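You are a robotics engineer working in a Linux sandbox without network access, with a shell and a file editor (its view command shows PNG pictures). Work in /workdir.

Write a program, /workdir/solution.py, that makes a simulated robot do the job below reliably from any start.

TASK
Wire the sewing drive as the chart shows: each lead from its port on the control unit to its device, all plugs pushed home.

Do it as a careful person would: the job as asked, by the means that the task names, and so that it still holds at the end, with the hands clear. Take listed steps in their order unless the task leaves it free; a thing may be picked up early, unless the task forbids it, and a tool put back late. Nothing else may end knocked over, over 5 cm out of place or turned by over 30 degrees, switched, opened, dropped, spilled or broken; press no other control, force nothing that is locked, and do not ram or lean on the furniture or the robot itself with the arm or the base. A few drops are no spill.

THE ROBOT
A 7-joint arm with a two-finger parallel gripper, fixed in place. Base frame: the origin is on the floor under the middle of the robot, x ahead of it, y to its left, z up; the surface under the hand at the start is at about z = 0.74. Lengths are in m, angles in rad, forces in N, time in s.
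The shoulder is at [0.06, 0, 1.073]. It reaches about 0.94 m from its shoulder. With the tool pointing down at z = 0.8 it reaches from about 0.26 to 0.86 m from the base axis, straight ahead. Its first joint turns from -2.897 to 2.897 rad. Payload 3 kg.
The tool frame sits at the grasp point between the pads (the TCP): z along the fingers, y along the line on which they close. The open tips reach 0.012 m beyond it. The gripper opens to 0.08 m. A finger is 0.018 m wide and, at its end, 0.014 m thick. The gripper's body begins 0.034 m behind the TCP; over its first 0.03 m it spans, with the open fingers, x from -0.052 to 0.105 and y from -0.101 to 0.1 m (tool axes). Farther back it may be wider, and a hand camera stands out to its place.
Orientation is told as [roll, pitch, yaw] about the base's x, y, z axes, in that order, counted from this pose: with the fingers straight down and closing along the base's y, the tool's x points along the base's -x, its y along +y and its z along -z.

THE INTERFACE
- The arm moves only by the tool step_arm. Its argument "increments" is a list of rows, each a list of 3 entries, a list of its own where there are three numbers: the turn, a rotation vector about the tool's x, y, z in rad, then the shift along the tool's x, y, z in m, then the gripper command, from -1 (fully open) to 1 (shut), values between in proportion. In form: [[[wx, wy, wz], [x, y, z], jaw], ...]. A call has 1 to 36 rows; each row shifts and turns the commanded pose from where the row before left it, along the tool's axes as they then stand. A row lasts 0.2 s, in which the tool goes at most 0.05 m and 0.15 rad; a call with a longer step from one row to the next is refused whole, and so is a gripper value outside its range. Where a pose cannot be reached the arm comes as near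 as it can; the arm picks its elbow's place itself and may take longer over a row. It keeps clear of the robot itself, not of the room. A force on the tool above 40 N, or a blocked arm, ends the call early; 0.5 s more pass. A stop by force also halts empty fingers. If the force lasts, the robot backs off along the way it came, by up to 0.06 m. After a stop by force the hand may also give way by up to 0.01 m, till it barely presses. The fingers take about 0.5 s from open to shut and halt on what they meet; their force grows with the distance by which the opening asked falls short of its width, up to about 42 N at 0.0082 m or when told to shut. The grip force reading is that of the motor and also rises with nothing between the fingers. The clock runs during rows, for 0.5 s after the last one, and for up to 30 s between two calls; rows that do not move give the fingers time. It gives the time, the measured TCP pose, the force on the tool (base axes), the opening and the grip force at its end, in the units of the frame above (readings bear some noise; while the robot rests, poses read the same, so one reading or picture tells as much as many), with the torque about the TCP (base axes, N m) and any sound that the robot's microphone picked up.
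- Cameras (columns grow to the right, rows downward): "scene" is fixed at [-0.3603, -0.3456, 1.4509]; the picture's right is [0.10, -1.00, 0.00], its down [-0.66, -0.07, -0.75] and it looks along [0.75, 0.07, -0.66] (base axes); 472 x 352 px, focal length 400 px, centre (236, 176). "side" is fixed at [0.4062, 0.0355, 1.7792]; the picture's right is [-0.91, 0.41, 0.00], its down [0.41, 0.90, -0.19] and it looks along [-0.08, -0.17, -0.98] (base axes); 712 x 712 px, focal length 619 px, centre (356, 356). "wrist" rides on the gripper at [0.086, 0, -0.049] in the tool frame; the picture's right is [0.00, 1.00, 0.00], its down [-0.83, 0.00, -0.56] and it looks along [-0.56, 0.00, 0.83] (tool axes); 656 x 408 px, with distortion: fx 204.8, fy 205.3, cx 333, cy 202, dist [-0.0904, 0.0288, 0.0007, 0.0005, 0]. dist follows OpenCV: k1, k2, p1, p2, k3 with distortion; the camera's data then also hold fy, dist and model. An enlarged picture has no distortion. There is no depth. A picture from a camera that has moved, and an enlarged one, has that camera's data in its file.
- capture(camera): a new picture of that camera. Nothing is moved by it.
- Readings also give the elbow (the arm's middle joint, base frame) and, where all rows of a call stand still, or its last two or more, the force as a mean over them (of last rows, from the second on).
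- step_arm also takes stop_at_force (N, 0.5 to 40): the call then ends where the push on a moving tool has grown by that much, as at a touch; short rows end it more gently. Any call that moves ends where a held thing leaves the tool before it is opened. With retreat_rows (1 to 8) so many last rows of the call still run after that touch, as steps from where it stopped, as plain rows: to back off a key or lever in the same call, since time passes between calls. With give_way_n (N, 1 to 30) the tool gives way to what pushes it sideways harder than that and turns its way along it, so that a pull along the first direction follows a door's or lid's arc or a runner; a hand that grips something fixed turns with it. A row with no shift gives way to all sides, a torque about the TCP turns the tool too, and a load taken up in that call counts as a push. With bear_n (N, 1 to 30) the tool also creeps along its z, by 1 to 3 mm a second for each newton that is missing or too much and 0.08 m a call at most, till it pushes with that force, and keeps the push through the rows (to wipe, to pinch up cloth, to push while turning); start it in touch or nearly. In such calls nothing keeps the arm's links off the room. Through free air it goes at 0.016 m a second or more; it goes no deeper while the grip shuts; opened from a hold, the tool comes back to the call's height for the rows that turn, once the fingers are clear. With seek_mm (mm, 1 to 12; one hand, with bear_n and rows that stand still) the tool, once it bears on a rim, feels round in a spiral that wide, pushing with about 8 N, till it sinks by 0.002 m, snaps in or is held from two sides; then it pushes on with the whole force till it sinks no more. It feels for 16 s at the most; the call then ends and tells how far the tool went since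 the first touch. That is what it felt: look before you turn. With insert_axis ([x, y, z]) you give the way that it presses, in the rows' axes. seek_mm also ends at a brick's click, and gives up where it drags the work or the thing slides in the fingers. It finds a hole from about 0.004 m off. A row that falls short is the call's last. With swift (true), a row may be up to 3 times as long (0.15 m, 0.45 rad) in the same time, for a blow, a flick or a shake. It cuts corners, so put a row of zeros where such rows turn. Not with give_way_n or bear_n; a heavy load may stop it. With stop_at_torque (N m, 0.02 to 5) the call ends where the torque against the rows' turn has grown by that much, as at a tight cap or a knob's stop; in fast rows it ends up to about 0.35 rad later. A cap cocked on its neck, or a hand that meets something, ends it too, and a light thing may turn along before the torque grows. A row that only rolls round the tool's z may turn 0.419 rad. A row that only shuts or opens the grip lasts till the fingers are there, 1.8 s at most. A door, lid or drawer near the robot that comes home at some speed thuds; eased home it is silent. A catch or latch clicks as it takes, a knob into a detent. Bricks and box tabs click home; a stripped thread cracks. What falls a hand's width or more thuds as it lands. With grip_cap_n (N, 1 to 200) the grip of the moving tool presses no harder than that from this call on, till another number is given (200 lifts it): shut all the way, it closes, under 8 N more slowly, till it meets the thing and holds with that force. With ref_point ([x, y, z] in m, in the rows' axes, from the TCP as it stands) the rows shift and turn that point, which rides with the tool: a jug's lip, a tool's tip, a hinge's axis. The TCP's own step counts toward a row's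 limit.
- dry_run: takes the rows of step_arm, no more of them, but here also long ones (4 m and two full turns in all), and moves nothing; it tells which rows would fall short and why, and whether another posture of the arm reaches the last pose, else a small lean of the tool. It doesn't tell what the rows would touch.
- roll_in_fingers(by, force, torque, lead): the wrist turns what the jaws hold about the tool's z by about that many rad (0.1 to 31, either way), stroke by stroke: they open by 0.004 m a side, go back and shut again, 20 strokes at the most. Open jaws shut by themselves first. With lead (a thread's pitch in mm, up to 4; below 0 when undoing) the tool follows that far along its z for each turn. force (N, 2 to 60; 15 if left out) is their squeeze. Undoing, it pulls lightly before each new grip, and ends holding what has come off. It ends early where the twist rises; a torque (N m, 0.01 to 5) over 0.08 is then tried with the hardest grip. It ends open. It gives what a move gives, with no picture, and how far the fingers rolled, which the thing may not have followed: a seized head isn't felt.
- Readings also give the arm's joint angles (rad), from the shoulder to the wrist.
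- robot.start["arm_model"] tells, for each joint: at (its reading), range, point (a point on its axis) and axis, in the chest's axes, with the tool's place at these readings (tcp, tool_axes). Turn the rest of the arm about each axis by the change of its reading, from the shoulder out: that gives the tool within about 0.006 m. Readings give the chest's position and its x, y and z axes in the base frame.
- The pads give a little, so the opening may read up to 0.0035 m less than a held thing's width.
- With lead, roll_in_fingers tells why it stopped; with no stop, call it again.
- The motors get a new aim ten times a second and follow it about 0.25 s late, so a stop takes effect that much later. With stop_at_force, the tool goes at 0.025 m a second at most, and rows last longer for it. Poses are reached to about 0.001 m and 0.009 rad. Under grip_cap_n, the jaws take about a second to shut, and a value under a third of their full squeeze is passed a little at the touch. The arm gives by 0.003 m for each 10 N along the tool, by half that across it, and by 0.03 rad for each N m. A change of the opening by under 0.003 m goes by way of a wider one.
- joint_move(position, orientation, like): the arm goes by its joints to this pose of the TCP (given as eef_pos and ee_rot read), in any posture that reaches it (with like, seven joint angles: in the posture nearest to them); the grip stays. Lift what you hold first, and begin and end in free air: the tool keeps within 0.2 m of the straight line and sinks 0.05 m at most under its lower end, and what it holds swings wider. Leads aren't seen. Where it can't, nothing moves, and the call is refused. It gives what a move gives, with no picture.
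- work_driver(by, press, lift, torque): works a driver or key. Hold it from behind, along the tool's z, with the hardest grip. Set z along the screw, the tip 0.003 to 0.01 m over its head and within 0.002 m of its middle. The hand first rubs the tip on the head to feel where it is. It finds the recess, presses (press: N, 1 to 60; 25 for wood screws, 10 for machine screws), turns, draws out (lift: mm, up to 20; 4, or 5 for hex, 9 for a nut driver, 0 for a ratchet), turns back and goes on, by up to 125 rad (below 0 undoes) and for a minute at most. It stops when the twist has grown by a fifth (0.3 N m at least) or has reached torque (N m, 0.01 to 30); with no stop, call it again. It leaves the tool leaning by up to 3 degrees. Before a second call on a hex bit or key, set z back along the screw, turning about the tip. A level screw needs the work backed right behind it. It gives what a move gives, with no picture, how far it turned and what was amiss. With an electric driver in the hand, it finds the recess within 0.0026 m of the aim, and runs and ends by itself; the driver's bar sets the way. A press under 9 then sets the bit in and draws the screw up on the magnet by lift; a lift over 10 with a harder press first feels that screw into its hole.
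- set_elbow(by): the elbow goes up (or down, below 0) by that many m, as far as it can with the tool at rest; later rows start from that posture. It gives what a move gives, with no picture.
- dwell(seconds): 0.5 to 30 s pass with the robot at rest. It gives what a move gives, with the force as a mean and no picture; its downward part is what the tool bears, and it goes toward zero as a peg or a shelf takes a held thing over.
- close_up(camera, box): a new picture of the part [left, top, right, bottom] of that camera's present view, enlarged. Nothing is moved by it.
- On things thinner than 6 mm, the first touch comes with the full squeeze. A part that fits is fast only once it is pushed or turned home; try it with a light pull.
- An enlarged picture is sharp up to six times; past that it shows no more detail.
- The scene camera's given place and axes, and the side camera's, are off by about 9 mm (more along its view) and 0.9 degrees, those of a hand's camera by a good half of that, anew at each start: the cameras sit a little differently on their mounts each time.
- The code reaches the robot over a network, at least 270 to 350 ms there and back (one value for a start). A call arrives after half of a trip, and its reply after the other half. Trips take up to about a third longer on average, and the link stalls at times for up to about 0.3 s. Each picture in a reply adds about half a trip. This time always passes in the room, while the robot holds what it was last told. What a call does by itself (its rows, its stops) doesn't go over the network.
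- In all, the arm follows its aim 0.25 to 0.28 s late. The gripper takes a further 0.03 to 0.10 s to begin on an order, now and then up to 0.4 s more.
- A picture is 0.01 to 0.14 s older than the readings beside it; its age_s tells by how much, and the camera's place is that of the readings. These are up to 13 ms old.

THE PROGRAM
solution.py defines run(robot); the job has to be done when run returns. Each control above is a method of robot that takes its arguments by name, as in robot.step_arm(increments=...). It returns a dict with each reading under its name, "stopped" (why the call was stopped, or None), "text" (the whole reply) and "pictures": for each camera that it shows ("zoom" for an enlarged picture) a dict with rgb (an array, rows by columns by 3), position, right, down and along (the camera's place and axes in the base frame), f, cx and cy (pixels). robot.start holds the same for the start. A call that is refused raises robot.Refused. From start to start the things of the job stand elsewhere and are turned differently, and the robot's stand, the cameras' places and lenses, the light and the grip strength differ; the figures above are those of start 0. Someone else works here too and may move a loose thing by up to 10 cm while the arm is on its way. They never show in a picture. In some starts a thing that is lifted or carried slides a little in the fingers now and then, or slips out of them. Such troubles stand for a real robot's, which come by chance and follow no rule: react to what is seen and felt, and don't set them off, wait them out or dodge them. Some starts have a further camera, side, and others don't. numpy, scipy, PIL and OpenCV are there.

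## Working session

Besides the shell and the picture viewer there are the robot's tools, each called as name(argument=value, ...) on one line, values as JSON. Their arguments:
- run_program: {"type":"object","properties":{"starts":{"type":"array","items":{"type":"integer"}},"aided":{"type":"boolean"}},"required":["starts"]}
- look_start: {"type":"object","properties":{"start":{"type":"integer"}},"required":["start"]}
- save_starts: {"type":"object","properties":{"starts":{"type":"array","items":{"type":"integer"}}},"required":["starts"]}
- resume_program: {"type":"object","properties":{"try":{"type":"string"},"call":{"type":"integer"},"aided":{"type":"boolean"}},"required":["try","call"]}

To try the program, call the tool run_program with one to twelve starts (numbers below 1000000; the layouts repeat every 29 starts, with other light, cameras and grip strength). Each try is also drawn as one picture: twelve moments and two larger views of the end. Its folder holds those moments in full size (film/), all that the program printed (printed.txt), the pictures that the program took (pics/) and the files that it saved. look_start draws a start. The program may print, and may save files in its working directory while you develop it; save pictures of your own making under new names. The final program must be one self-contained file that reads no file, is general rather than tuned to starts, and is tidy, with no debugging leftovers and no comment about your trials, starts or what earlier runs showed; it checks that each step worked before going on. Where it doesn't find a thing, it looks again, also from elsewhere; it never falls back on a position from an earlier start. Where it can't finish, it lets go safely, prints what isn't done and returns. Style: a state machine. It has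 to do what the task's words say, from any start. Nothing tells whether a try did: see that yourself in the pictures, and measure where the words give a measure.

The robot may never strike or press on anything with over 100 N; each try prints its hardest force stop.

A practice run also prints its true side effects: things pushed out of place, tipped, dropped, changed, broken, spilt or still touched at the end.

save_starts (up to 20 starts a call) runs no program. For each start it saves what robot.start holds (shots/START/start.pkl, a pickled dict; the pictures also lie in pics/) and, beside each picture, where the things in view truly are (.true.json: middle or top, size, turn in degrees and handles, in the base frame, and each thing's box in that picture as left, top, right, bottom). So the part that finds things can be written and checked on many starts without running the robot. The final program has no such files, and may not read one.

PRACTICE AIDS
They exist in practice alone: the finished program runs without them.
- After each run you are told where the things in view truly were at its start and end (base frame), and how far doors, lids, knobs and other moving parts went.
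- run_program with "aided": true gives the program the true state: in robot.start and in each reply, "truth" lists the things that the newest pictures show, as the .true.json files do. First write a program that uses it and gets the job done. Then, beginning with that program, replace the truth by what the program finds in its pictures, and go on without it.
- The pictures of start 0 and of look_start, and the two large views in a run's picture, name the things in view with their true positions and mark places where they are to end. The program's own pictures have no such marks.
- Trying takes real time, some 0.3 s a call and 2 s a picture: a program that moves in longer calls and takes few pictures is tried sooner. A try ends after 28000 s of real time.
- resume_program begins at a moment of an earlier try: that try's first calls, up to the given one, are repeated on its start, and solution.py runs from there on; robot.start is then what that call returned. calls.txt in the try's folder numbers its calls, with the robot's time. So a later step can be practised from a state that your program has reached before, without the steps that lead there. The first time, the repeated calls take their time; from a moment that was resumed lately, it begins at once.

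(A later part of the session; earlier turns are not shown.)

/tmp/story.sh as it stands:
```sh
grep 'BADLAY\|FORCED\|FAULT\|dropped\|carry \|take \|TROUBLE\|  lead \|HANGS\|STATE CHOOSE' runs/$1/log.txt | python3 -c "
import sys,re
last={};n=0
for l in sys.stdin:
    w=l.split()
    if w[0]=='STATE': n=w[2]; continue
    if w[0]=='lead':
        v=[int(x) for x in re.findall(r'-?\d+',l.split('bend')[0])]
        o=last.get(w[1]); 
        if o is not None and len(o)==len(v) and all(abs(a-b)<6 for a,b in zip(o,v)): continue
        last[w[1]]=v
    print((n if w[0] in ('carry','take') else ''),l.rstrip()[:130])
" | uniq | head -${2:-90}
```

run_program(starts=[319,327,358,340,343,344,321,324,330,333,338,346], aided=true)

```text
start 319: the program ran to its end; ended at 640 s after 349 calls; force stops 0; side effects: none; picture: runs/037_start319/film.png
truly, at the start (base frame, m): green lead middle [0.211, -0.243, 0.743]; green plug middle [0.317, -0.207, 0.748], turned -106.0 degrees; green plug middle [0.281, -0.331, 0.748], turned -106.0 degrees; yellow lead middle [0.423, -0.004, 0.743]; yellow plug middle [0.53, -0.038, 0.748], turned -144.0 degrees; yellow plug middle [0.425, -0.115, 0.748], turned -144.0 degrees; red lead middle [0.037, -0.31, 0.741]; red plug middle [0.143, -0.274, 0.748], turned -106.0 degrees; red plug middle [0.107, -0.399, 0.748], turned -106.0 degrees; blue lead middle [0.367, -0.049, 0.744]; blue plug middle [0.469, -0.097, 0.748], turned -150.0 degrees; blue plug middle [0.354, -0.16, 0.748], turned -151.0 degrees
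truly, at the end (base frame, m): green lead middle [0.472, -0.089, 0.767]; green plug middle [0.601, -0.071, 0.776], turned -135.0 degrees; green plug middle [0.454, -0.219, 0.776], turned -135.0 degrees; yellow lead middle [0.298, -0.254, 0.764]; yellow plug middle [0.421, -0.249, 0.776], turned -135.0 degrees; yellow plug middle [0.293, -0.377, 0.776], turned -135.0 degrees; red lead middle [0.403, -0.153, 0.764]; red plug middle [0.531, -0.142, 0.776], turned -135.0 degrees; red plug middle [0.391, -0.281, 0.776], turned -135.0 degrees; blue lead middle [0.232, -0.324, 0.766]; blue plug middle [0.359, -0.311, 0.776], turned -135.0 degrees; blue plug middle [0.218, -0.452, 0.776], turned -135.0 degrees; pink footbed middle [0.057, -0.516, 0.762], turned -135.0 degrees; heel strap middle [0.145, -0.626, 0.771], turned -135.0 degrees; cork midsole middle [-0.007, -0.58, 0.766], turned -135.0 degrees; sole board middle [-0.007, -0.58, 0.75], turned -135.0 degrees
T 71 CARRY_LEAD a move was cut short
END 8 1 349

start 327: the program ran to its end; ended at 1130 s after 653 calls; force stops 0; side effects: none; picture: runs/037_start327/film.png
truly, at the start (base frame, m): green lead middle [0.203, -0.249, 0.745]; green plug middle [0.302, -0.252, 0.748], turned -137.0 degrees; green plug middle [0.247, -0.362, 0.748], turned -129.0 degrees; yellow lead middle [0.394, -0.014, 0.743]; yellow plug middle [0.495, -0.062, 0.748], turned -151.0 degrees; yellow plug middle [0.381, -0.125, 0.748], turned -151.0 degrees; red lead middle [0.018, -0.482, 0.743]; red plug middle [0.131, -0.493, 0.748], turned -130.0 degrees; red plug middle [0.047, -0.592, 0.748], turned -130.0 degrees; blue lead middle [0.214, -0.256, 0.743]; blue plug middle [0.294, -0.333, 0.748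], turned -169.0 degrees; blue plug middle [0.163, -0.358, 0.748], turned -173.0 degrees
truly, at the end (base frame, m): green lead middle [0.298, -0.229, 0.749]; green plug middle [0.334, -0.31, 0.748], turned 49.0 degrees; green plug middle [0.228, -0.26, 0.748], turned -86.0 degrees; yellow lead middle [0.19, -0.36, 0.762]; yellow plug middle [0.312, -0.354, 0.776], turned -131.0 degrees; yellow plug middle [0.187, -0.483, 0.776], turned -135.0 degrees; red lead middle [0.298, -0.261, 0.757]; red plug middle [0.425, -0.248, 0.776], turned -134.0 degrees; red plug middle [0.286, -0.387, 0.776], turned -135.0 degrees; blue lead middle [0.126, -0.431, 0.765]; blue plug middle [0.253, -0.417, 0.776], turned -135.0 degrees; blue plug middle [0.112, -0.558, 0.776], turned -135.0 degrees
T 127 CARRY_LEAD a move was cut short
T 416 ALIGN_PLUG a move was cut short
T 434 GRASP_PLUG something lies under the fingers
T 446 CHOOSE the free green plug cannot be taken
T 458 CHOOSE the free green plug cannot be taken
T 470 CHOOSE the free green plug cannot be taken
Not done: the green lead is not plugged into A.
END 7 21 653

start 358: the program ran to its end; ended at 937 s after 482 calls; force stops 0; side effects: none; picture: runs/037_start358/film.png
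truly, at the start (base frame, m): green lead middle [0.235, -0.248, 0.745]; green plug middle [0.345, -0.28, 0.748], turned -141.0 degrees; green plug middle [0.238, -0.362, 0.748], turned -141.0 degrees; yellow lead middle [0.382, 0.036, 0.742]; yellow plug middle [0.49, 0.011, 0.748], turned -139.0 degrees; yellow plug middle [0.392, -0.075, 0.748], turned -139.0 degrees; red lead middle [0.054, -0.325, 0.743]; red plug middle [0.158, -0.37, 0.748], turned -148.0 degrees; red plug middle [0.047, -0.438, 0.748], turned -148.0 degrees; blue lead middle [0.276, -0.224, 0.743]; blue plug middle [0.387, -0.234, 0.748], turned -132.0 degrees; blue plug middle [0.301, -0.332, 0.748], turned -131.0 degrees; wiring chart middle [0.649, -0.451, 0.873], turned -123.0 degrees
truly, at the end (base frame, m): green lead middle [0.438, -0.126, 0.761]; green plug middle [0.566, -0.106, 0.776], turned -135.0 degrees; green plug middle [0.418, -0.254, 0.776], turned -135.0 degrees; yellow lead middle [0.263, -0.289, 0.764]; yellow plug middle [0.386, -0.284, 0.776], turned -135.0 degrees; yellow plug middle [0.257, -0.413, 0.776], turned -135.0 degrees; red lead middle [0.368, -0.19, 0.758]; red plug middle [0.495, -0.177, 0.776], turned -134.0 degrees; red plug middle [0.356, -0.316, 0.776], turned -135.0 degrees; blue lead middle [0.197, -0.359, 0.766]; blue plug middle [0.324, -0.346, 0.776], turned -135.0 degrees; blue plug middle [0.183, -0.487, 0.776], turned -135.0 degrees; pink footbed middle [0.021, -0.551, 0.762], turned -135.0 degrees; heel strap middle [0.109, -0.661, 0.771], turned -135.0 degrees; cork midsole middle [-0.043, -0.615, 0.766], turned -135.0 degrees; sole board middle [-0.042, -0.615, 0.75], turned -135.0 degrees
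T 51 CARRY_LEAD a move was cut short
T 63 PINCH_CABLE something lies under the fingers
T 106 CARRY_LEAD a move was cut short
T 338 ALIGN_PLUG a move was cut short
END 8 4 482

start 340: the program ran to its end; ended at 904 s after 478 calls; force stops 0; side effects: none; picture: runs/037_start340/film.png
truly, at the start (base frame, m): green lead middle [0.275, -0.149, 0.745]; green plug middle [0.348, -0.242, 0.748], turned -173.0 degrees; green plug middle [0.222, -0.24, 0.748], turned -169.0 degrees; yellow lead middle [0.394, -0.05, 0.743]; yellow plug middle [0.497, -0.009, 0.748], turned -104.0 degrees; yellow plug middle [0.466, -0.135, 0.748], turned -104.0 degrees; red lead middle [0.081, -0.267, 0.742]; red plug middle [0.17, -0.336, 0.748], turned -163.0 degrees; red plug middle [0.046, -0.375, 0.748], turned -163.0 degrees; blue lead middle [0.277, -0.163, 0.743]; blue plug middle [0.39, -0.169, 0.748], turned -131.0 degrees; blue plug middle [0.299, -0.274, 0.748], turned -131.0 degrees
truly, at the end (base frame, m): green lead middle [0.401, -0.163, 0.76]; green plug middle [0.531, -0.142, 0.776], turned -135.0 degrees; green plug middle [0.383, -0.29, 0.776], turned -135.0 degrees; yellow lead middle [0.228, -0.325, 0.762]; yellow plug middle [0.35, -0.32, 0.776], turned -135.0 degrees; yellow plug middle [0.222, -0.448, 0.776], turned -135.0 degrees; red lead middle [0.333, -0.228, 0.757]; red plug middle [0.46, -0.213, 0.776], turned -135.0 degrees; red plug middle [0.32, -0.352, 0.776], turned -135.0 degrees; blue lead middle [0.163, -0.395, 0.765]; blue plug middle [0.288, -0.382, 0.776], turned -135.0 degrees; blue plug middle [0.148, -0.522, 0.776], turned -136.0 degrees; pink footbed middle [-0.014, -0.587, 0.762], turned -135.0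 degrees; heel strap middle [0.074, -0.696, 0.771], turned -135.0 degrees; cork midsole middle [-0.078, -0.651, 0.766], turned -135.0 degrees; sole board middle [-0.078, -0.651, 0.75], turned -135.0 degrees
T 51 CARRY_LEAD a move was cut short
T 325 ALIGN_PLUG a move was cut short
END 8 2 478

start 343: the program ran to its end; ended at 2252 s after 1125 calls; force stops 0; side effects: none; picture: runs/037_start343/film.png
truly, at the start (base frame, m): green lead middle [0.196, -0.195, 0.745]; green plug middle [0.301, -0.239, 0.748], turned -146.0 degrees; green plug middle [0.192, -0.307, 0.748], turned -147.0 degrees; yellow lead middle [0.378, -0.041, 0.743]; yellow plug middle [0.484, -0.077, 0.748], turned -144.0 degrees; yellow plug middle [0.378, -0.153, 0.748], turned -144.0 degrees; red lead middle [0.021, -0.378, 0.743]; red plug middle [0.134, -0.375, 0.748], turned -123.0 degrees; red plug middle [0.062, -0.484, 0.748], turned -123.0 degrees; blue lead middle [0.223, -0.184, 0.743]; blue plug middle [0.328, -0.205, 0.748], turned -139.0 degrees; blue plug middle [0.237, -0.299, 0.748], turned -140.0 degrees
truly, at the end (base frame, m): green lead middle [0.363, -0.094, 0.751]; green plug middle [0.496, -0.177, 0.776], turned -136.0 degrees; green plug middle [0.222, -0.139, 0.748], turned 136.0 degrees; yellow lead middle [0.193, -0.36, 0.762]; yellow plug middle [0.315, -0.355, 0.776], turned -135.0 degrees; yellow plug middle [0.186, -0.483, 0.776], turned -135.0 degrees; red lead middle [0.298, -0.258, 0.762]; red plug middle [0.424, -0.248, 0.776], turned -135.0 degrees; red plug middle [0.285, -0.387, 0.776], turned -135.0 degrees; blue lead middle [0.128, -0.43, 0.763]; blue plug middle [0.253, -0.417, 0.776], turned -135.0 degrees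; blue plug middle [0.112, -0.558, 0.776], turned -135.0 degrees
T 148 CARRY_LEAD a move was cut short
T 301 ALIGN_PLUG a move was cut short
T 393 SPREAD_LEAD a move was cut short
Not done: the green lead is not plugged into A.
END 7 3 1125

start 344: the program ran to its end; ended at 2251 s after 1129 calls; force stops 0; side effects: none; picture: runs/037_start344/film.png
truly, at the start (base frame, m): green lead middle [0.171, -0.288, 0.743]; green plug middle [0.281, -0.314, 0.748], turned -138.0 degrees; green plug middle [0.185, -0.401, 0.748], turned -138.0 degrees; yellow lead middle [0.373, 0.012, 0.743]; yellow plug middle [0.475, -0.034, 0.748], turned -150.0 degrees; yellow plug middle [0.363, -0.099, 0.748], turned -150.0 degrees; red lead middle [0.108, -0.293, 0.744]; red plug middle [0.204, -0.351, 0.748], turned -157.0 degrees; red plug middle [0.085, -0.404, 0.748], turned -155.0 degrees; blue lead middle [0.307, -0.152, 0.743]; blue plug middle [0.421, -0.168, 0.748], turned -136.0 degrees; blue plug middle [0.327, -0.258, 0.748], turned -136.0 degrees; wiring chart middle [0.504, -0.538, 0.873], turned -151.0 degrees
truly, at the end (base frame, m): green lead middle [0.405, -0.062, 0.756]; green plug middle [0.289, -0.128, 0.748], turned -20.0 degrees; green plug middle [0.531, -0.142, 0.776], turned 44.0 degrees; yellow lead middle [0.228, -0.325, 0.761]; yellow plug middle [0.35, -0.32, 0.776], turned -134.0 degrees; yellow plug middle [0.222, -0.448, 0.776], turned -135.0 degrees; red lead middle [0.334, -0.224, 0.76]; red plug middle [0.46, -0.213, 0.776], turned -134.0 degrees; red plug middle [0.321, -0.352, 0.776], turned -135.0 degrees; blue lead middle [0.158, -0.399, 0.764]; blue plug middle [0.288, -0.382, 0.776], turned -135.0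 degrees; blue plug middle [0.148, -0.522, 0.776], turned -135.0 degrees; wiring chart middle [0.504, -0.538, 0.873], turned -151.0 degrees
T 113 CARRY_LEAD a move was cut short
T 122 PINCH_CABLE the green lead is no longer where it was
T 380 SPREAD_LEAD a move was cut short
T 408 GRASP_PLUG the green plug is no longer where it was
T 437 GRASP_PLUG the green plug is no longer where it was
T 453 SPREAD_LEAD a move was cut short
Not done: the green lead is not plugged into A.
END 7 6 1129

start 321: the program ran to its end; ended at 760 s after 411 calls; force stops 0; side effects: none; picture: runs/037_start321/film.png
truly, at the start (base frame, m): green lead middle [0.388, 0.219, 0.744]; green plug middle [0.334, 0.319, 0.748], turned -6.0 degrees; green plug middle [0.463, 0.304, 0.748], turned -6.0 degrees; yellow lead middle [0.126, 0.463, 0.743]; yellow plug middle [0.104, 0.573, 0.748], turned -24.0 degrees; yellow plug middle [0.223, 0.519, 0.748], turned -24.0 degrees; red lead middle [0.391, 0.133, 0.745]; red plug middle [0.411, 0.246, 0.748], turned -44.0 degrees; red plug middle [0.5, 0.153, 0.748], turned -43.0 degrees; blue lead middle [0.319, 0.29, 0.743]; blue plug middle [0.294, 0.399, 0.748], turned -23.0 degrees; blue plug middle [0.414, 0.348, 0.748], turned -23.0 degrees; wiring chart middle [0.63, 0.634, 0.873], turned -49.0 degrees
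truly, at the end (base frame, m): green lead middle [0.23, 0.471, 0.766]; green plug middle [0.213, 0.601, 0.776], turned -45.0 degrees; green plug middle [0.36, 0.454, 0.776], turned -45.0 degrees; yellow lead middle [0.395, 0.299, 0.765]; yellow plug middle [0.39, 0.421, 0.776], turned -45.0 degrees; yellow plug middle [0.518, 0.292, 0.776], turned -45.0 degrees; red lead middle [0.295, 0.403, 0.763]; red plug middle [0.283, 0.531, 0.776], turned -45.0 degrees; red plug middle [0.423, 0.391, 0.776], turned -45.0 degrees; blue lead middle [0.466, 0.232, 0.766]; blue plug middle [0.452, 0.359, 0.776], turned -45.0 degrees; blue plug middle [0.593, 0.218, 0.776], turned -45.0 degrees; pink footbed middle [0.657, 0.057, 0.762], turned -45.0 degrees; heel strap middle [0.767, 0.145, 0.771], turned -45.0 degrees; cork midsole middle [0.721, -0.007, 0.766], turned -45.0 degrees; sole board middle [0.721, -0.007, 0.75], turned -45.0 degrees
T 69 CARRY_LEAD a move was cut short
T 126 CARRY_LEAD a move was cut short
T 182 ALIGN_PLUG a move was cut short
END 8 3 411

start 324: the program ran to its end; ended at 753 s after 406 calls; force stops 0; side effects: none; picture: runs/037_start324/film.png
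truly, at the start (base frame, m): green lead middle [0.413, 0.16, 0.744]; green plug middle [0.379, 0.267, 0.748], turned -17.0 degrees; green plug middle [0.505, 0.229, 0.748], turned -20.0 degrees; yellow lead middle [0.097, 0.492, 0.743]; yellow plug middle [0.162, 0.583, 0.748], turned -71.0 degrees; yellow plug middle [0.204, 0.46, 0.748], turned -71.0 degrees; red lead middle [0.501, 0.131, 0.743]; red plug middle [0.577, 0.216, 0.748], turned -78.0 degrees; red plug middle [0.605, 0.089, 0.748], turned -75.0 degrees; blue lead middle [0.301, 0.209, 0.744]; blue plug middle [0.32, 0.321, 0.748], turned -44.0 degrees; blue plug middle [0.416, 0.219, 0.748], turned -51.0 degrees
truly, at the end (base frame, m): green lead middle [0.266, 0.436, 0.766]; green plug middle [0.248, 0.566, 0.776], turned -45.0 degrees; green plug middle [0.396, 0.418, 0.776], turned -45.0 degrees; yellow lead middle [0.43, 0.263, 0.765]; yellow plug middle [0.425, 0.386, 0.776], turned -45.0 degrees; yellow plug middle [0.554, 0.257, 0.776], turned -45.0 degrees; red lead middle [0.332, 0.369, 0.76]; red plug middle [0.318, 0.495, 0.775], turned -45.0 degrees; red plug middle [0.458, 0.356, 0.776], turned -45.0 degrees; blue lead middle [0.502, 0.196, 0.766]; blue plug middle [0.488, 0.324, 0.776], turned -45.0 degrees; blue plug middle [0.628, 0.183, 0.776], turned -45.0 degrees; pink footbed middle [0.693, 0.021, 0.762], turned -45.0 degrees; heel strap middle [0.802, 0.109, 0.771], turned -45.0 degrees; cork midsole middle [0.757, -0.043, 0.766], turned -45.0 degrees; sole board middle [0.757, -0.042, 0.75], turned -45.0 degrees
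T 318 ALIGN_PLUG a move was cut short
T 356 ALIGN_PLUG a move was cut short
END 8 2 406

start 330: the program ran to its end; ended at 721 s after 393 calls; force stops 0; side effects: none; picture: runs/037_start330/film.png
truly, at the start (base frame, m): green lead middle [0.2, 0.322, 0.745]; green plug middle [0.162, 0.43, 0.748], turned -15.0 degrees; green plug middle [0.288, 0.393, 0.748], turned -16.0 degrees; yellow lead middle [-0.026, 0.571, 0.743]; yellow plug middle [0.014, 0.675, 0.748], turned -57.0 degrees; yellow plug middle [0.085, 0.567, 0.748], turned -57.0 degrees; red lead middle [0.261, 0.194, 0.743]; red plug middle [0.326, 0.286, 0.748], turned -70.0 degrees; red plug middle [0.37, 0.164, 0.748], turned -70.0 degrees; blue lead middle [0.116, 0.402, 0.743]; blue plug middle [0.137, 0.511, 0.748], turned -47.0 degrees; blue plug middle [0.226, 0.416, 0.748], turned -47.0 degrees; pink footbed middle [0.551, 0.092, 0.762], turned -45.0 degrees; heel strap middle [0.661, 0.18, 0.771], turned -45.0 degrees; cork midsole middle [0.615, 0.028, 0.766], turned -45.0 degrees; sole board middle [0.615, 0.028, 0.75], turned -45.0 degrees
truly, at the end (base frame, m): green lead middle [0.124, 0.507, 0.766]; green plug middle [0.106, 0.637, 0.776], turned -45.0 degrees; green plug middle [0.254, 0.489, 0.776], turned -45.0 degrees; yellow lead middle [0.289, 0.334, 0.764]; yellow plug middle [0.284, 0.456, 0.776], turned -45.0 degrees; yellow plug middle [0.413, 0.328, 0.776], turned -45.0 degrees; red lead middle [0.19, 0.439, 0.761]; red plug middle [0.177, 0.566, 0.776], turned -45.0 degrees; red plug middle [0.316, 0.427, 0.777], turned -45.0 degrees; blue lead middle [0.36, 0.268, 0.766]; blue plug middle [0.346, 0.394, 0.776], turned -45.0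 degrees; blue plug middle [0.487, 0.254, 0.776], turned -45.0 degrees; pink footbed middle [0.551, 0.092, 0.762], turned -45.0 degrees; heel strap middle [0.661, 0.18, 0.771], turned -45.0 degrees; cork midsole middle [0.615, 0.028, 0.766], turned -45.0 degrees; sole board middle [0.615, 0.028, 0.75], turned -45.0 degrees
END 8 0 393

start 333: the program ran to its end; ended at 670 s after 376 calls; force stops 0; side effects: none; picture: runs/037_start333/film.png
truly, at the start (base frame, m): green lead middle [0.337, 0.153, 0.743]; green plug middle [0.299, 0.26, 0.748], turned -16.0 degrees; green plug middle [0.425, 0.225, 0.748], turned -16.0 degrees; yellow lead middle [0.074, 0.417, 0.743]; yellow plug middle [0.056, 0.528, 0.748], turned -26.0 degrees; yellow plug middle [0.172, 0.47, 0.748], turned -26.0 degrees; red lead middle [0.406, 0.048, 0.743]; red plug middle [0.432, 0.158, 0.748], turned -48.0 degrees; red plug middle [0.519, 0.061, 0.748], turned -48.0 degrees; blue lead middle [0.244, 0.29, 0.743]; blue plug middle [0.232, 0.389, 0.748], turned -21.0 degrees; blue plug middle [0.353, 0.342, 0.748], turned -21.0 degrees
truly, at the end (base frame, m): green lead middle [0.195, 0.436, 0.766]; green plug middle [0.177, 0.566, 0.776], turned -45.0 degrees; green plug middle [0.325, 0.418, 0.776], turned -45.0 degrees; yellow lead middle [0.36, 0.264, 0.763]; yellow plug middle [0.355, 0.386, 0.776], turned -45.0 degrees; yellow plug middle [0.483, 0.257, 0.776], turned -45.0 degrees; red lead middle [0.26, 0.368, 0.762]; red plug middle [0.248, 0.495, 0.776], turned -45.0 degrees; red plug middle [0.387, 0.356, 0.776], turned -45.0 degrees; blue lead middle [0.425, 0.205, 0.765]; blue plug middle [0.417, 0.324, 0.776], turned -45.0 degrees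; blue plug middle [0.558, 0.183, 0.776], turned -45.0 degrees; pink footbed middle [0.622, 0.021, 0.762], turned -45.0 degrees; heel strap middle [0.732, 0.109, 0.771], turned -45.0 degrees; cork midsole middle [0.686, -0.043, 0.766], turned -45.0 degrees; sole board middle [0.686, -0.042, 0.75], turned -45.0 degrees
T 93 CARRY_LEAD a move was cut short
T 129 CARRY_LEAD a move was cut short
END 8 2 376

start 338: the program ran to its end; ended at 641 s after 349 calls; force stops 0; side effects: none; picture: runs/037_start338/film.png
truly, at the start (base frame, m): green lead middle [0.393, 0.135, 0.743]; green plug middle [0.356, 0.241, 0.748], turned -16.0 degrees; green plug middle [0.481, 0.206, 0.748], turned -16.0 degrees; yellow lead middle [0.112, 0.445, 0.743]; yellow plug middle [0.141, 0.553, 0.748], turned -51.0 degrees; yellow plug middle [0.224, 0.453, 0.748], turned -51.0 degrees; red lead middle [0.493, -0.012, 0.743]; red plug middle [0.493, 0.101, 0.748], turned -35.0 degrees; red plug middle [0.599, 0.026, 0.748], turned -35.0 degrees; blue lead middle [0.219, 0.331, 0.743]; blue plug middle [0.267, 0.432, 0.748], turned -61.0 degrees; blue plug middle [0.33, 0.318, 0.748], turned -61.0 degrees
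truly, at the end (base frame, m): green lead middle [0.23, 0.401, 0.767]; green plug middle [0.213, 0.531, 0.776], turned -45.0 degrees; green plug middle [0.36, 0.383, 0.776], turned -45.0 degrees; yellow lead middle [0.395, 0.228, 0.764]; yellow plug middle [0.39, 0.35, 0.776], turned -45.0 degrees; yellow plug middle [0.519, 0.222, 0.776], turned -45.0 degrees; red lead middle [0.295, 0.332, 0.763]; red plug middle [0.283, 0.46, 0.776], turned -44.0 degrees; red plug middle [0.422, 0.321, 0.776], turned -45.0 degrees; blue lead middle [0.466, 0.162, 0.766]; blue plug middle [0.452, 0.288, 0.776], turned -45.0 degrees; blue plug middle [0.593, 0.148, 0.776], turned -45.0 degrees; pink footbed middle [0.657, -0.014, 0.762], turned -45.0 degrees; heel strap middle [0.767, 0.074, 0.771], turned -45.0 degrees; cork midsole middle [0.721, -0.078, 0.766], turned -45.0 degrees; sole board middle [0.721, -0.078, 0.75], turned -45.0 degrees
T 112 CARRY_LEAD a move was cut short
END 8 1 349

start 346: the program ran to its end; ended at 1108 s after 556 calls; force stops 0; side effects: none; picture: runs/037_start346/film.png
truly, at the start (base frame, m): green lead middle [0.281, 0.23, 0.743]; green plug middle [0.302, 0.341, 0.748], turned -46.0 degrees; green plug middle [0.393, 0.248, 0.748], turned -46.0 degrees; yellow lead middle [0.128, 0.34, 0.744]; yellow plug middle [0.097, 0.447, 0.748], turned -20.0 degrees; yellow plug middle [0.22, 0.404, 0.748], turned -19.0 degrees; red lead middle [0.393, 0.068, 0.743]; red plug middle [0.387, 0.18, 0.748], turned -32.0 degrees; red plug middle [0.497, 0.112, 0.748], turned -32.0 degrees; blue lead middle [0.193, 0.361, 0.743]; blue plug middle [0.188, 0.472, 0.748], turned -33.0 degrees; blue plug middle [0.297,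 0.402, 0.748], turned -33.0 degrees; pink footbed middle [0.587, 0.057, 0.762], turned -45.0 degrees; heel strap middle [0.696, 0.145, 0.771], turned -45.0 degrees; cork midsole middle [0.651, -0.007, 0.766], turned -45.0 degrees; sole board middle [0.651, -0.007, 0.75], turned -45.0 degrees
truly, at the end (base frame, m): green lead middle [0.161, 0.472, 0.763]; green plug middle [0.141, 0.601, 0.776], turned -45.0 degrees; green plug middle [0.289, 0.454, 0.776], turned -45.0 degrees; yellow lead middle [0.324, 0.298, 0.766]; yellow plug middle [0.319, 0.421, 0.776], turned -45.0 degrees; yellow plug middle [0.448, 0.293, 0.776], turned -45.0 degrees; red lead middle [0.227, 0.404, 0.763]; red plug middle [0.351, 0.392, 0.776], turned 135.0 degrees; red plug middle [0.212, 0.531, 0.776], turned 135.0 degrees; blue lead middle [0.395, 0.232, 0.767]; blue plug middle [0.382, 0.359, 0.776], turned -45.0 degrees; blue plug middle [0.522, 0.218, 0.776], turned -45.0 degrees; pink footbed middle [0.587, 0.057, 0.762], turned -45.0 degrees; heel strap middle [0.696, 0.145, 0.771], turned -45.0 degrees; cork midsole middle [0.651, -0.007, 0.766], turned -45.0 degrees; sole board middle [0.651, -0.007, 0.75], turned -45.0 degrees
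T 109 CARRY_LEAD a move was cut short
T 140 PINCH_CABLE something lies under the fingers
T 391 ALIGN_PLUG a move was cut short
END 8 3 556
```

```bash
cd /workdir; cat > /tmp/st2.sh <<'EOF'
sh /tmp/story.sh $1 400 | sed 's/ 0.025\]/]/; s/ {}//; s/  */ /g; s/^ *//' | awk -v a=$2 '{ if (match($0,/^[0-9]+ /)) n=$1+0; if (n>=a) print }' | head -${3:-40} | cut -c1-150
EOF
for s in 327:340:22 343:340:22 344:330:34; do IFS=: read a b c <<EOF
$s
EOF
echo == $a; sh /tmp/st2.sh 037_start$a $b $c; done
```

```text
== 327
358 carry green [-0.192 0.261 ] handle [-0.089 0.192] -22 s 0.022
lead green [(-56, 268, -42), (-90, 297, 78)] bend [-129.0, 231.0] len 226
378 carry green [-0.215 0.228 ] handle [-0.187 0.248] 135 s 0.066
lead green [(-150, 357, 84), (-131, 291, -11)] bend 0 len 0
404 take green A [-150. 357. 8.]
FAULT 414 plug
dropped at [-0.034 0.066 0.044]
TROUBLE ALIGN_PLUG a move was cut short
lead green [(-35, 67, 4), (-143, 29, -131)] bend 0 len 0
428 take green A [-35. 67. 8.]
TROUBLE GRASP_PLUG something lies under the fingers
TROUBLE CHOOSE the free green plug cannot be taken
== 343
362 take green treadle [-92. 295. 8.]
lead green [(-60, 206, 40)] bend [-164.0, 242.0] len 358
383 carry green [-0.194 0.187 ] handle [-0.127 0.168] 5 s 0.108
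FAULT 391 cable
dropped at [-0.128 0.167 0.022]
TROUBLE SPREAD_LEAD a move was cut short
lead green [(-52, 192, 26)] bend [-163.0, 241.0] len 358
399 carry green [-0.211 0.191 ] handle [-0.127 0.166] -2 s 0.106
lead green [(-175, 123, -57)] bend [-175.0, 275.0] len 348
419 carry green [-0.195 0.251 ] handle [-0.201 0.257] -132 s 0.032
lead green [(-185, 119, -59)] bend [-174.0, 273.0] len 348
438 carry green [-0.198 0.254 ] handle [-0.2 0.254] -134 s 0.032
lead green [(-193, 119, -62)] bend [-175.0, 274.0] len 348
457 carry green [-0.202 0.254 ] handle [-0.204 0.252] -133 s 0.036
lead green [(-203, 123, -65)] bend [-175.0, 276.0] len 348
475 carry green [-0.198 0.242 ] handle [-0.209 0.252] -132 s 0.042
lead green [(-209, 110, -73)] bend [-174.0, 270.0] len 348
494 carry green [-0.2 0.251 ] handle [-0.202 0.248] -133 s 0.036
513 carry green [-0.204 0.251 ] handle [-0.207 0.249] -132 s 0.04
lead green [(-219, 118, -74)] bend [-175.0, 273.0] len 348
531 carry green [-0.198 0.242 ] handle [-0.209 0.25 ] -133 s 0.042
lead green [(-220, 110, -80)] bend [-174.0, 270.0] len 348
== 344
350 take green treadle [-84. 304. 8.]
lead green [(-57, 207, 27)] bend [-166.0, 266.0] len 358
371 carry green [-0.186 0.175 ] handle [-0.115 0.186] 12 s 0.124
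FAULT 378 cable
dropped at [-0.114 0.184 0.066]
TROUBLE SPREAD_LEAD a move was cut short
lead green [(-48, 192, 16)] bend [-163.0, 259.0] len 354
386 carry green [-0.208 0.18 ] handle [-0.113 0.178] 5 s 0.118
lead green [(-176, 127, -57)] bend [-172.0, 283.0] len 346
405 take green A [-176. 127. 8.]
TROUBLE GRASP_PLUG the green plug is no longer where it was
414 carry green [-0.195 0.253 ] handle [-0.192 0.261] -126 s 0.03
434 take green A [-176. 122. 8.]
TROUBLE GRASP_PLUG the green plug is no longer where it was
443 carry green [-0.197 0.256 ] handle [-0.192 0.256] -125 s 0.03
FAULT 451 cable
dropped at [-0.192 0.256 0.059]
TROUBLE SPREAD_LEAD a move was cut short
459 carry green [-0.195 0.262 ] handle [-0.187 0.264] -125 s 0.024
478 carry green [-0.2 0.24 ] handle [-0.202 0.251] -125 s 0.044
lead green [(-179, 121, -55)] bend [-171.0, 278.0] len 348
497 carry green [-0.197 0.256 ] handle [-0.191 0.256] -126 s 0.03
515 carry green [-0.204 0.252 ] handle [-0.197 0.251] -126 s 0.038
534 carry green [-0.199 0.242 ] handle [-0.199 0.249] -125 s 0.042
553 carry green [-0.199 0.254 ] handle [-0.192 0.254] -126 s 0.032
572 carry green [-0.206 0.249 ] handle [-0.199 0.248] -126 s 0.042
lead green [(-186, 126, -57)] bend [-172.0, 282.0] len 346
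591 carry green [-0.2 0.24 ] handle [-0.201 0.249] -126 s 0.044
lead green [(-184, 119, -59)] bend [-171.0, 277.0] len 348
610 carry green [-0.199 0.254 ] handle [-0.192 0.253] -126 s 0.032
629 carry green [-0.206 0.249 ] handle [-0.199 0.247] -126 s 0.042
lead green [(-187, 125, -58)] bend [-172.0, 281.0] len 346
648 carry green [-0.2 0.24 ] handle [-0.201 0.248] -126 s 0.044
lead green [(-186, 117, -61)] bend [-171.0, 276.0] len 348
```

```bash
cd /workdir; ls; wc -l src/*; cat mk.sh
```

```text
__pycache__
base.py
body.py
dev.py
ed.py
lg.sh
lib.py
log.txt
m2.py
m3.py
m4.py
mk.sh
mkres.py
mkres2.py
mont.py
pics
pics.pkl
runs
sheet.py
shots
solution.py
src
start0
t1.py
t2.py
t3.py
t4.py
t5.py
t6.py
t7.py
t8.py
v
   152 src/a_geometry.py
   190 src/b_arm.py
   138 src/c_sockets.py
   142 src/d_plugs.py
   201 src/e_leads.py
   176 src/f_plans.py
   530 src/g_job.py
    54 src/z_dev1.py
   125 src/z_dev2.py
   179 src/z_dev3.py
    11 src/z_dev4.py
    40 src/z_dev5.py
    15 src/z_dev6.py
    20 src/z_fault.py
   101 src/z_prims.py
    22 src/z_res.py
    29 src/z_spy.py
    21 src/z_x1.py
    50 src/z_x2.py
    26 src/z_x3.py
     8 src/z_x4.py
  2230 total
cat src/[a-y]_*.py > lib.py
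if [ -n "$1" ]; then (cat lib.py src/z_spy.py; for f in "$@"; do cat src/$f; done) > solution.py; else cp lib.py solution.py; fi
```

```bash
cd /workdir; cat src/f_plans.py
```

```text
# ---------------------------------------------------------------- choosing grips and places

# Room that the hand keeps out of, on the bench: front, right end, left end, top.
KEEP_OUT = np.array([[0.0, -0.31, 0.31, 0.072],     # the control unit and the devices
                     [0.03, 0.13, 0.22, 0.095],     # the motor
                     [0.036, -0.23, -0.15, 0.145],  # the lamp's neck
                     [-0.16, -1.0, -0.36, 0.03],    # the work beside the drive
                     [0.0, -1.0, -0.36, 0.062],
                     [-1.0, 0.49, 1.0, 1.0]])       # beyond the bench's left end
BENCH_FRONT = -0.25

# Points on the fingers, the gripper's body and the camera, in the tool frame.
HAND = np.array([(x, y, z) for xs, half, z in (((-0.009, 0.009), 0.03, 0.012), ((-0.02, 0.02), 0.1, -0.034),
                                               ((-0.032, 0.032), 0.104, -0.06), ((-0.054,), 0.02, -0.059),
                                               ((0.096, 0.118), 0.015, -0.042))
                 for x in xs for y in np.linspace(-half, half, 9)])

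PINCH_HEIGHT = 0.0134
GRIP_HEIGHT = 0.017
GRIP_PITCH = 0.1

# Leads are laid side by side, their bends on one line, in the order of their devices.
BEND_LINE = -0.215
LAID_HALF_WIDTH = 0.06
BEND_RADIUS = 0.055
SLOTS = dict(zip(sorted(CHART, key=lambda colour: ROW.index(CHART[colour][1])), (0.265, 0.08, -0.105, -0.26)))
SPOTS = tuple(SLOTS.values()) + (0.4, 0.33, 0.17, 0.0, -0.05, -0.18)

# The way down to the bend line, which keeps the cable taut once the plugs touch the bench:
# distance ahead of the line, height, and the share of the lead that still hangs.
LAYING = ((0.18, 0.26, 1), (0.175, 0.2, 1), (0.12, 0.172, 0.85), (0.07, 0.14, 0.55),
          (0.027, 0.085, 0.2), (0.01, 0.05, 0.1), (0.0, 0.025, 0))

Handle = collections.namedtuple("Handle", "place yaw offset")
Grip = collections.namedtuple("Grip", "p axes opening")
Crowd = collections.namedtuple("Crowd", "cables plugs")


def hand_is_clear(bench, p, axes, margin=0.003):
    ahead, left, up = bench.local(p + HAND @ axes.T).T[..., None]
    front, right_end, left_end, top = (KEEP_OUT + margin * np.array([-1, -1, 1, 1])).T
    return not np.any((ahead > front) & (left > right_end) & (left < left_end) & (up < top))


def crowding(places, middle, yaw, half_size):
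    """How many of the places lie in a rectangle."""
    return int(np.all(np.abs((places - middle) @ attitude(yaw)[:2, :2]) < half_size, axis=1).sum())


def overhang(handle):
    """How far a handle lies beyond the bench's front edge, and whether the open fingers do so too."""
    beyond = max(0.0, BENCH_FRONT - handle.place[0])
    return beyond, beyond > 0.004 + np.abs(heading(handle.yaw)[:2]) @ [0.009, 0.023]


def choose_handle(bench, lead, crowd, missed, wanted):
    """Where to pinch a lead's cable: near the wanted offset, in reach, with room for the fingers. May be None."""
    choices, others = [], np.vstack(crowd)
    for k, sense in itertools.product(range(4, len(lead.line) - 4), (1,) if lead.anchor else (1, -1)):
        place, off_wanted = lead.line[k], abs(lead.offsets[k] - wanted)
        handle = Handle(place, bearing(sense * (lead.line[k + 4] - lead.line[k - 4])), sense * lead.offsets[k])
        pose = bench.world(*place, PINCH_HEIGHT), tool_axes(bench.yaw + handle.yaw)
        if (off_wanted < 0.12 and np.all(norm(lead.ends - place) > 0.04)
                and in_reach(*pose) and hand_is_clear(bench, *pose)):
            beyond, fingers_free = overhang(handle)
            cost = (off_wanted + 0.04 * (sense < 0 and lead.whole) + beyond
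                    + 0.05 * (beyond > 0.012 and not fingers_free)
                    + 0.02 * (lean_and_fold(pose[0])[1] < TIGHTEST_FOLD + 0.003)
                    + 0.02 * np.sqrt(crowding(others, place, handle.yaw, [0.012, 0.025]))
                    + 0.1 * (crowding(others, place, handle.yaw, [0.02, 0.011]) > 0)
                    + 0.08 * sum(norm(place - other) < 0.025 for other in missed))
            choices.append((cost, handle))
    return min(choices, key=lambda choice: choice[0])[1] if choices else None


def choose_grip(bench, plug, crowd):
    """How to take a lying plug with the hand clear of all else, or None. The jaws straighten a skewed plug."""
    for skew in (0.0, 0.15, -0.15, 0.3, -0.3, 0.45, -0.45, 0.6, -0.6):
        p = plug.world([-0.002 - 0.005 * abs(skew), 0, 0]) * [1, 1, 0] + (bench.z + GRIP_HEIGHT) * UP
        grip = Grip(p, tool_axes(plug.yaw + skew, GRIP_PITCH), 0.026 + 0.027 * abs(skew))
        middle, yaw = bench.local(p)[:2], plug.yaw + skew - bench.yaw
        if (crowding(crowd.cables, middle, yaw, [0.01, grip.opening / 2 + 0.003]) < 5
                and not crowding(crowd.plugs, middle, yaw, [0.012, grip.opening / 2 + 0.017])
                and in_reach(p, grip.axes) and hand_is_clear(bench, p, grip.axes)):
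            return grip
    return None


def lifting_path(bench, lead, handle):
    """Tool poses that raise a pinched lead till it hangs over its plugs, without dragging them."""
    towards = np.minimum(lead.ends.mean(0), [-0.04, max(SPOTS)]) - handle.place
    stretch = 1 + abs(handle.offset) / 0.22
    return [eased(bench.world(*(handle.place + share * towards), height * stretch), tool_axes(bench.yaw + handle.yaw))
            for share, height in ((0.1, 0.07), (0.3, 0.14), (0.6, 0.19), (0.8, 0.26))]


def laying_path(bench, spot, offset):
    """Tool poses that set a hanging lead's plugs down and draw the cable back, so that they lie flat."""
    arc = np.clip(offset / BEND_RADIUS, -np.pi / 2, np.pi / 2)
    rest = np.array([BEND_LINE + BEND_RADIUS * (1 - np.cos(arc) - abs(arc)) + abs(offset),
                     spot + BEND_RADIUS * np.sin(arc)])
    twist = -np.clip(9.3 * offset, -0.9, 0.9)
    ahead, height, hang = np.transpose(LAYING)
    places = rest + np.c_[ahead + 0.4 * hang * abs(offset), -0.7 * hang * offset] @ attitude(-twist)[:2, :2]
    places[:, 1] -= max(0.0, places[:, 1].max() - max(SPOTS))
    points = bench.world(np.minimum(places[:, 0], -0.035), places[:, 1], height + hang * abs(offset))
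    poses = [eased(p, tool_axes(bench.yaw + np.pi / 2 + twist)) for p in points]
    return [pose for pose in poses if in_reach(*pose)]


def spreading_path(bench, anchor, handle, swing):
    """Tool poses that lay a half connected lead straight back from its socket, then round by the angle swing."""
    step = 0.002
    yaws = np.pi + swing * np.clip((np.arange(0, CABLE_LENGTH / 2 + handle.offset, step) - 0.13) / 0.12, 0, 1)
    rear = bench.local(anchor.world([-PLUG_HALF[0], 0, 0]))
    place = rear[:2] + 0.95 * step * np.array([np.cos(yaws).sum(), np.sin(yaws).sum()])
    poses = [turned_towards(bench.world(*place, height), tool_axes(bench.yaw + handle.yaw), bench.yaw + yaws[-1])
             for height in (0.07, 0.045, 0.025)]
    return [pose for pose in poses if in_reach(*pose)]


def stretching_path(bench, grip, side, yaw):
    """Tool poses that lift a lead by one plug, turning it to yaw, and lay it straight along the bench; or None."""
    ahead, left, _ = bench.local(grip.p)
    goal = np.clip(left + side * CABLE_LENGTH, -0.2, 0.33)
    poses = [eased(bench.world(ahead, left, 0.1), tool_axes(bearing(-grip.axes[:, 0])))]
    for short, height in ((0.31, 0.39), (0.3, 0.33), (0.19, 0.28), (0.09, 0.19), (0.02, 0.07), (0.0, 0.025)):
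        poses.append(turned_towards(bench.world(-0.14, goal - side * short, height), poses[-1][1], yaw))
    return poses if all(in_reach(*pose) and hand_is_clear(bench, *pose) for pose in poses) else None


def plan_carries(leads, ready, handles, taken, care):
    """The cheapest series of (lead, spot) that leaves each lead ready in its slot.

    A carry costs more, by the weight care, if the lead lies under another or is laid over one or
    over a taken span."""
    spans = [(lead.places[:, 1].min(), lead.places[:, 1].max()) for lead in leads]
    unmoved = np.inf

    def left_to_do(layout):
        return sum(spot != SLOTS[lead.colour] and not (spot == unmoved and lead in ready)
                   for lead, spot in zip(leads, layout))

    def span(k, spot):
        return spans[k] if spot == unmoved else (spot - LAID_HALF_WIDTH, spot + LAID_HALF_WIDTH)

    def overlap(first, second):
        return min(first[1], second[1]) - max(first[0], second[0])

    def possible(layout, k, goal):
        """Only a lead that is pinched in the middle can be laid right at the bench's left end."""
        handle = handles[leads[k]]
        return handle and (goal < max(SPOTS) or layout[k] != unmoved or abs(handle.offset) < 0.015)

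    def price(layout, k, goal):
        others = {leads[j]: span(j, spot) for j, spot in enumerate(layout) if j != k}
        covers = sum(layout[k] == unmoved and leads[k].lies_under(lead) and overlap(spans[k], other) > -0.015
                     for lead, other in others.items())
        overlaps = sum(max(0.0, overlap(span(k, goal), other)) for other in [*others.values(), *taken])
        return 1 + care * (4 * covers + 60 * overlaps)

    queue, seen = [(0, 0.0, (unmoved,) * len(leads), ())], set()
    while queue:
        _, cost, layout, carries = heapq.heappop(queue)
        if not left_to_do(layout):
            return [(leads[k], spot) for k, spot in carries]
        if layout not in seen:
            seen.add(layout)
            for k, goal in itertools.product(range(len(leads)), SPOTS):
                after = layout[:k] + (goal,) + layout[k + 1:]
                if possible(layout, k, goal) and after not in seen:
                    total = cost + price(layout, k, goal)
                    heapq.heappush(queue, (total + left_to_do(after), total, after, carries + ((k, goal),)))
    return []
```

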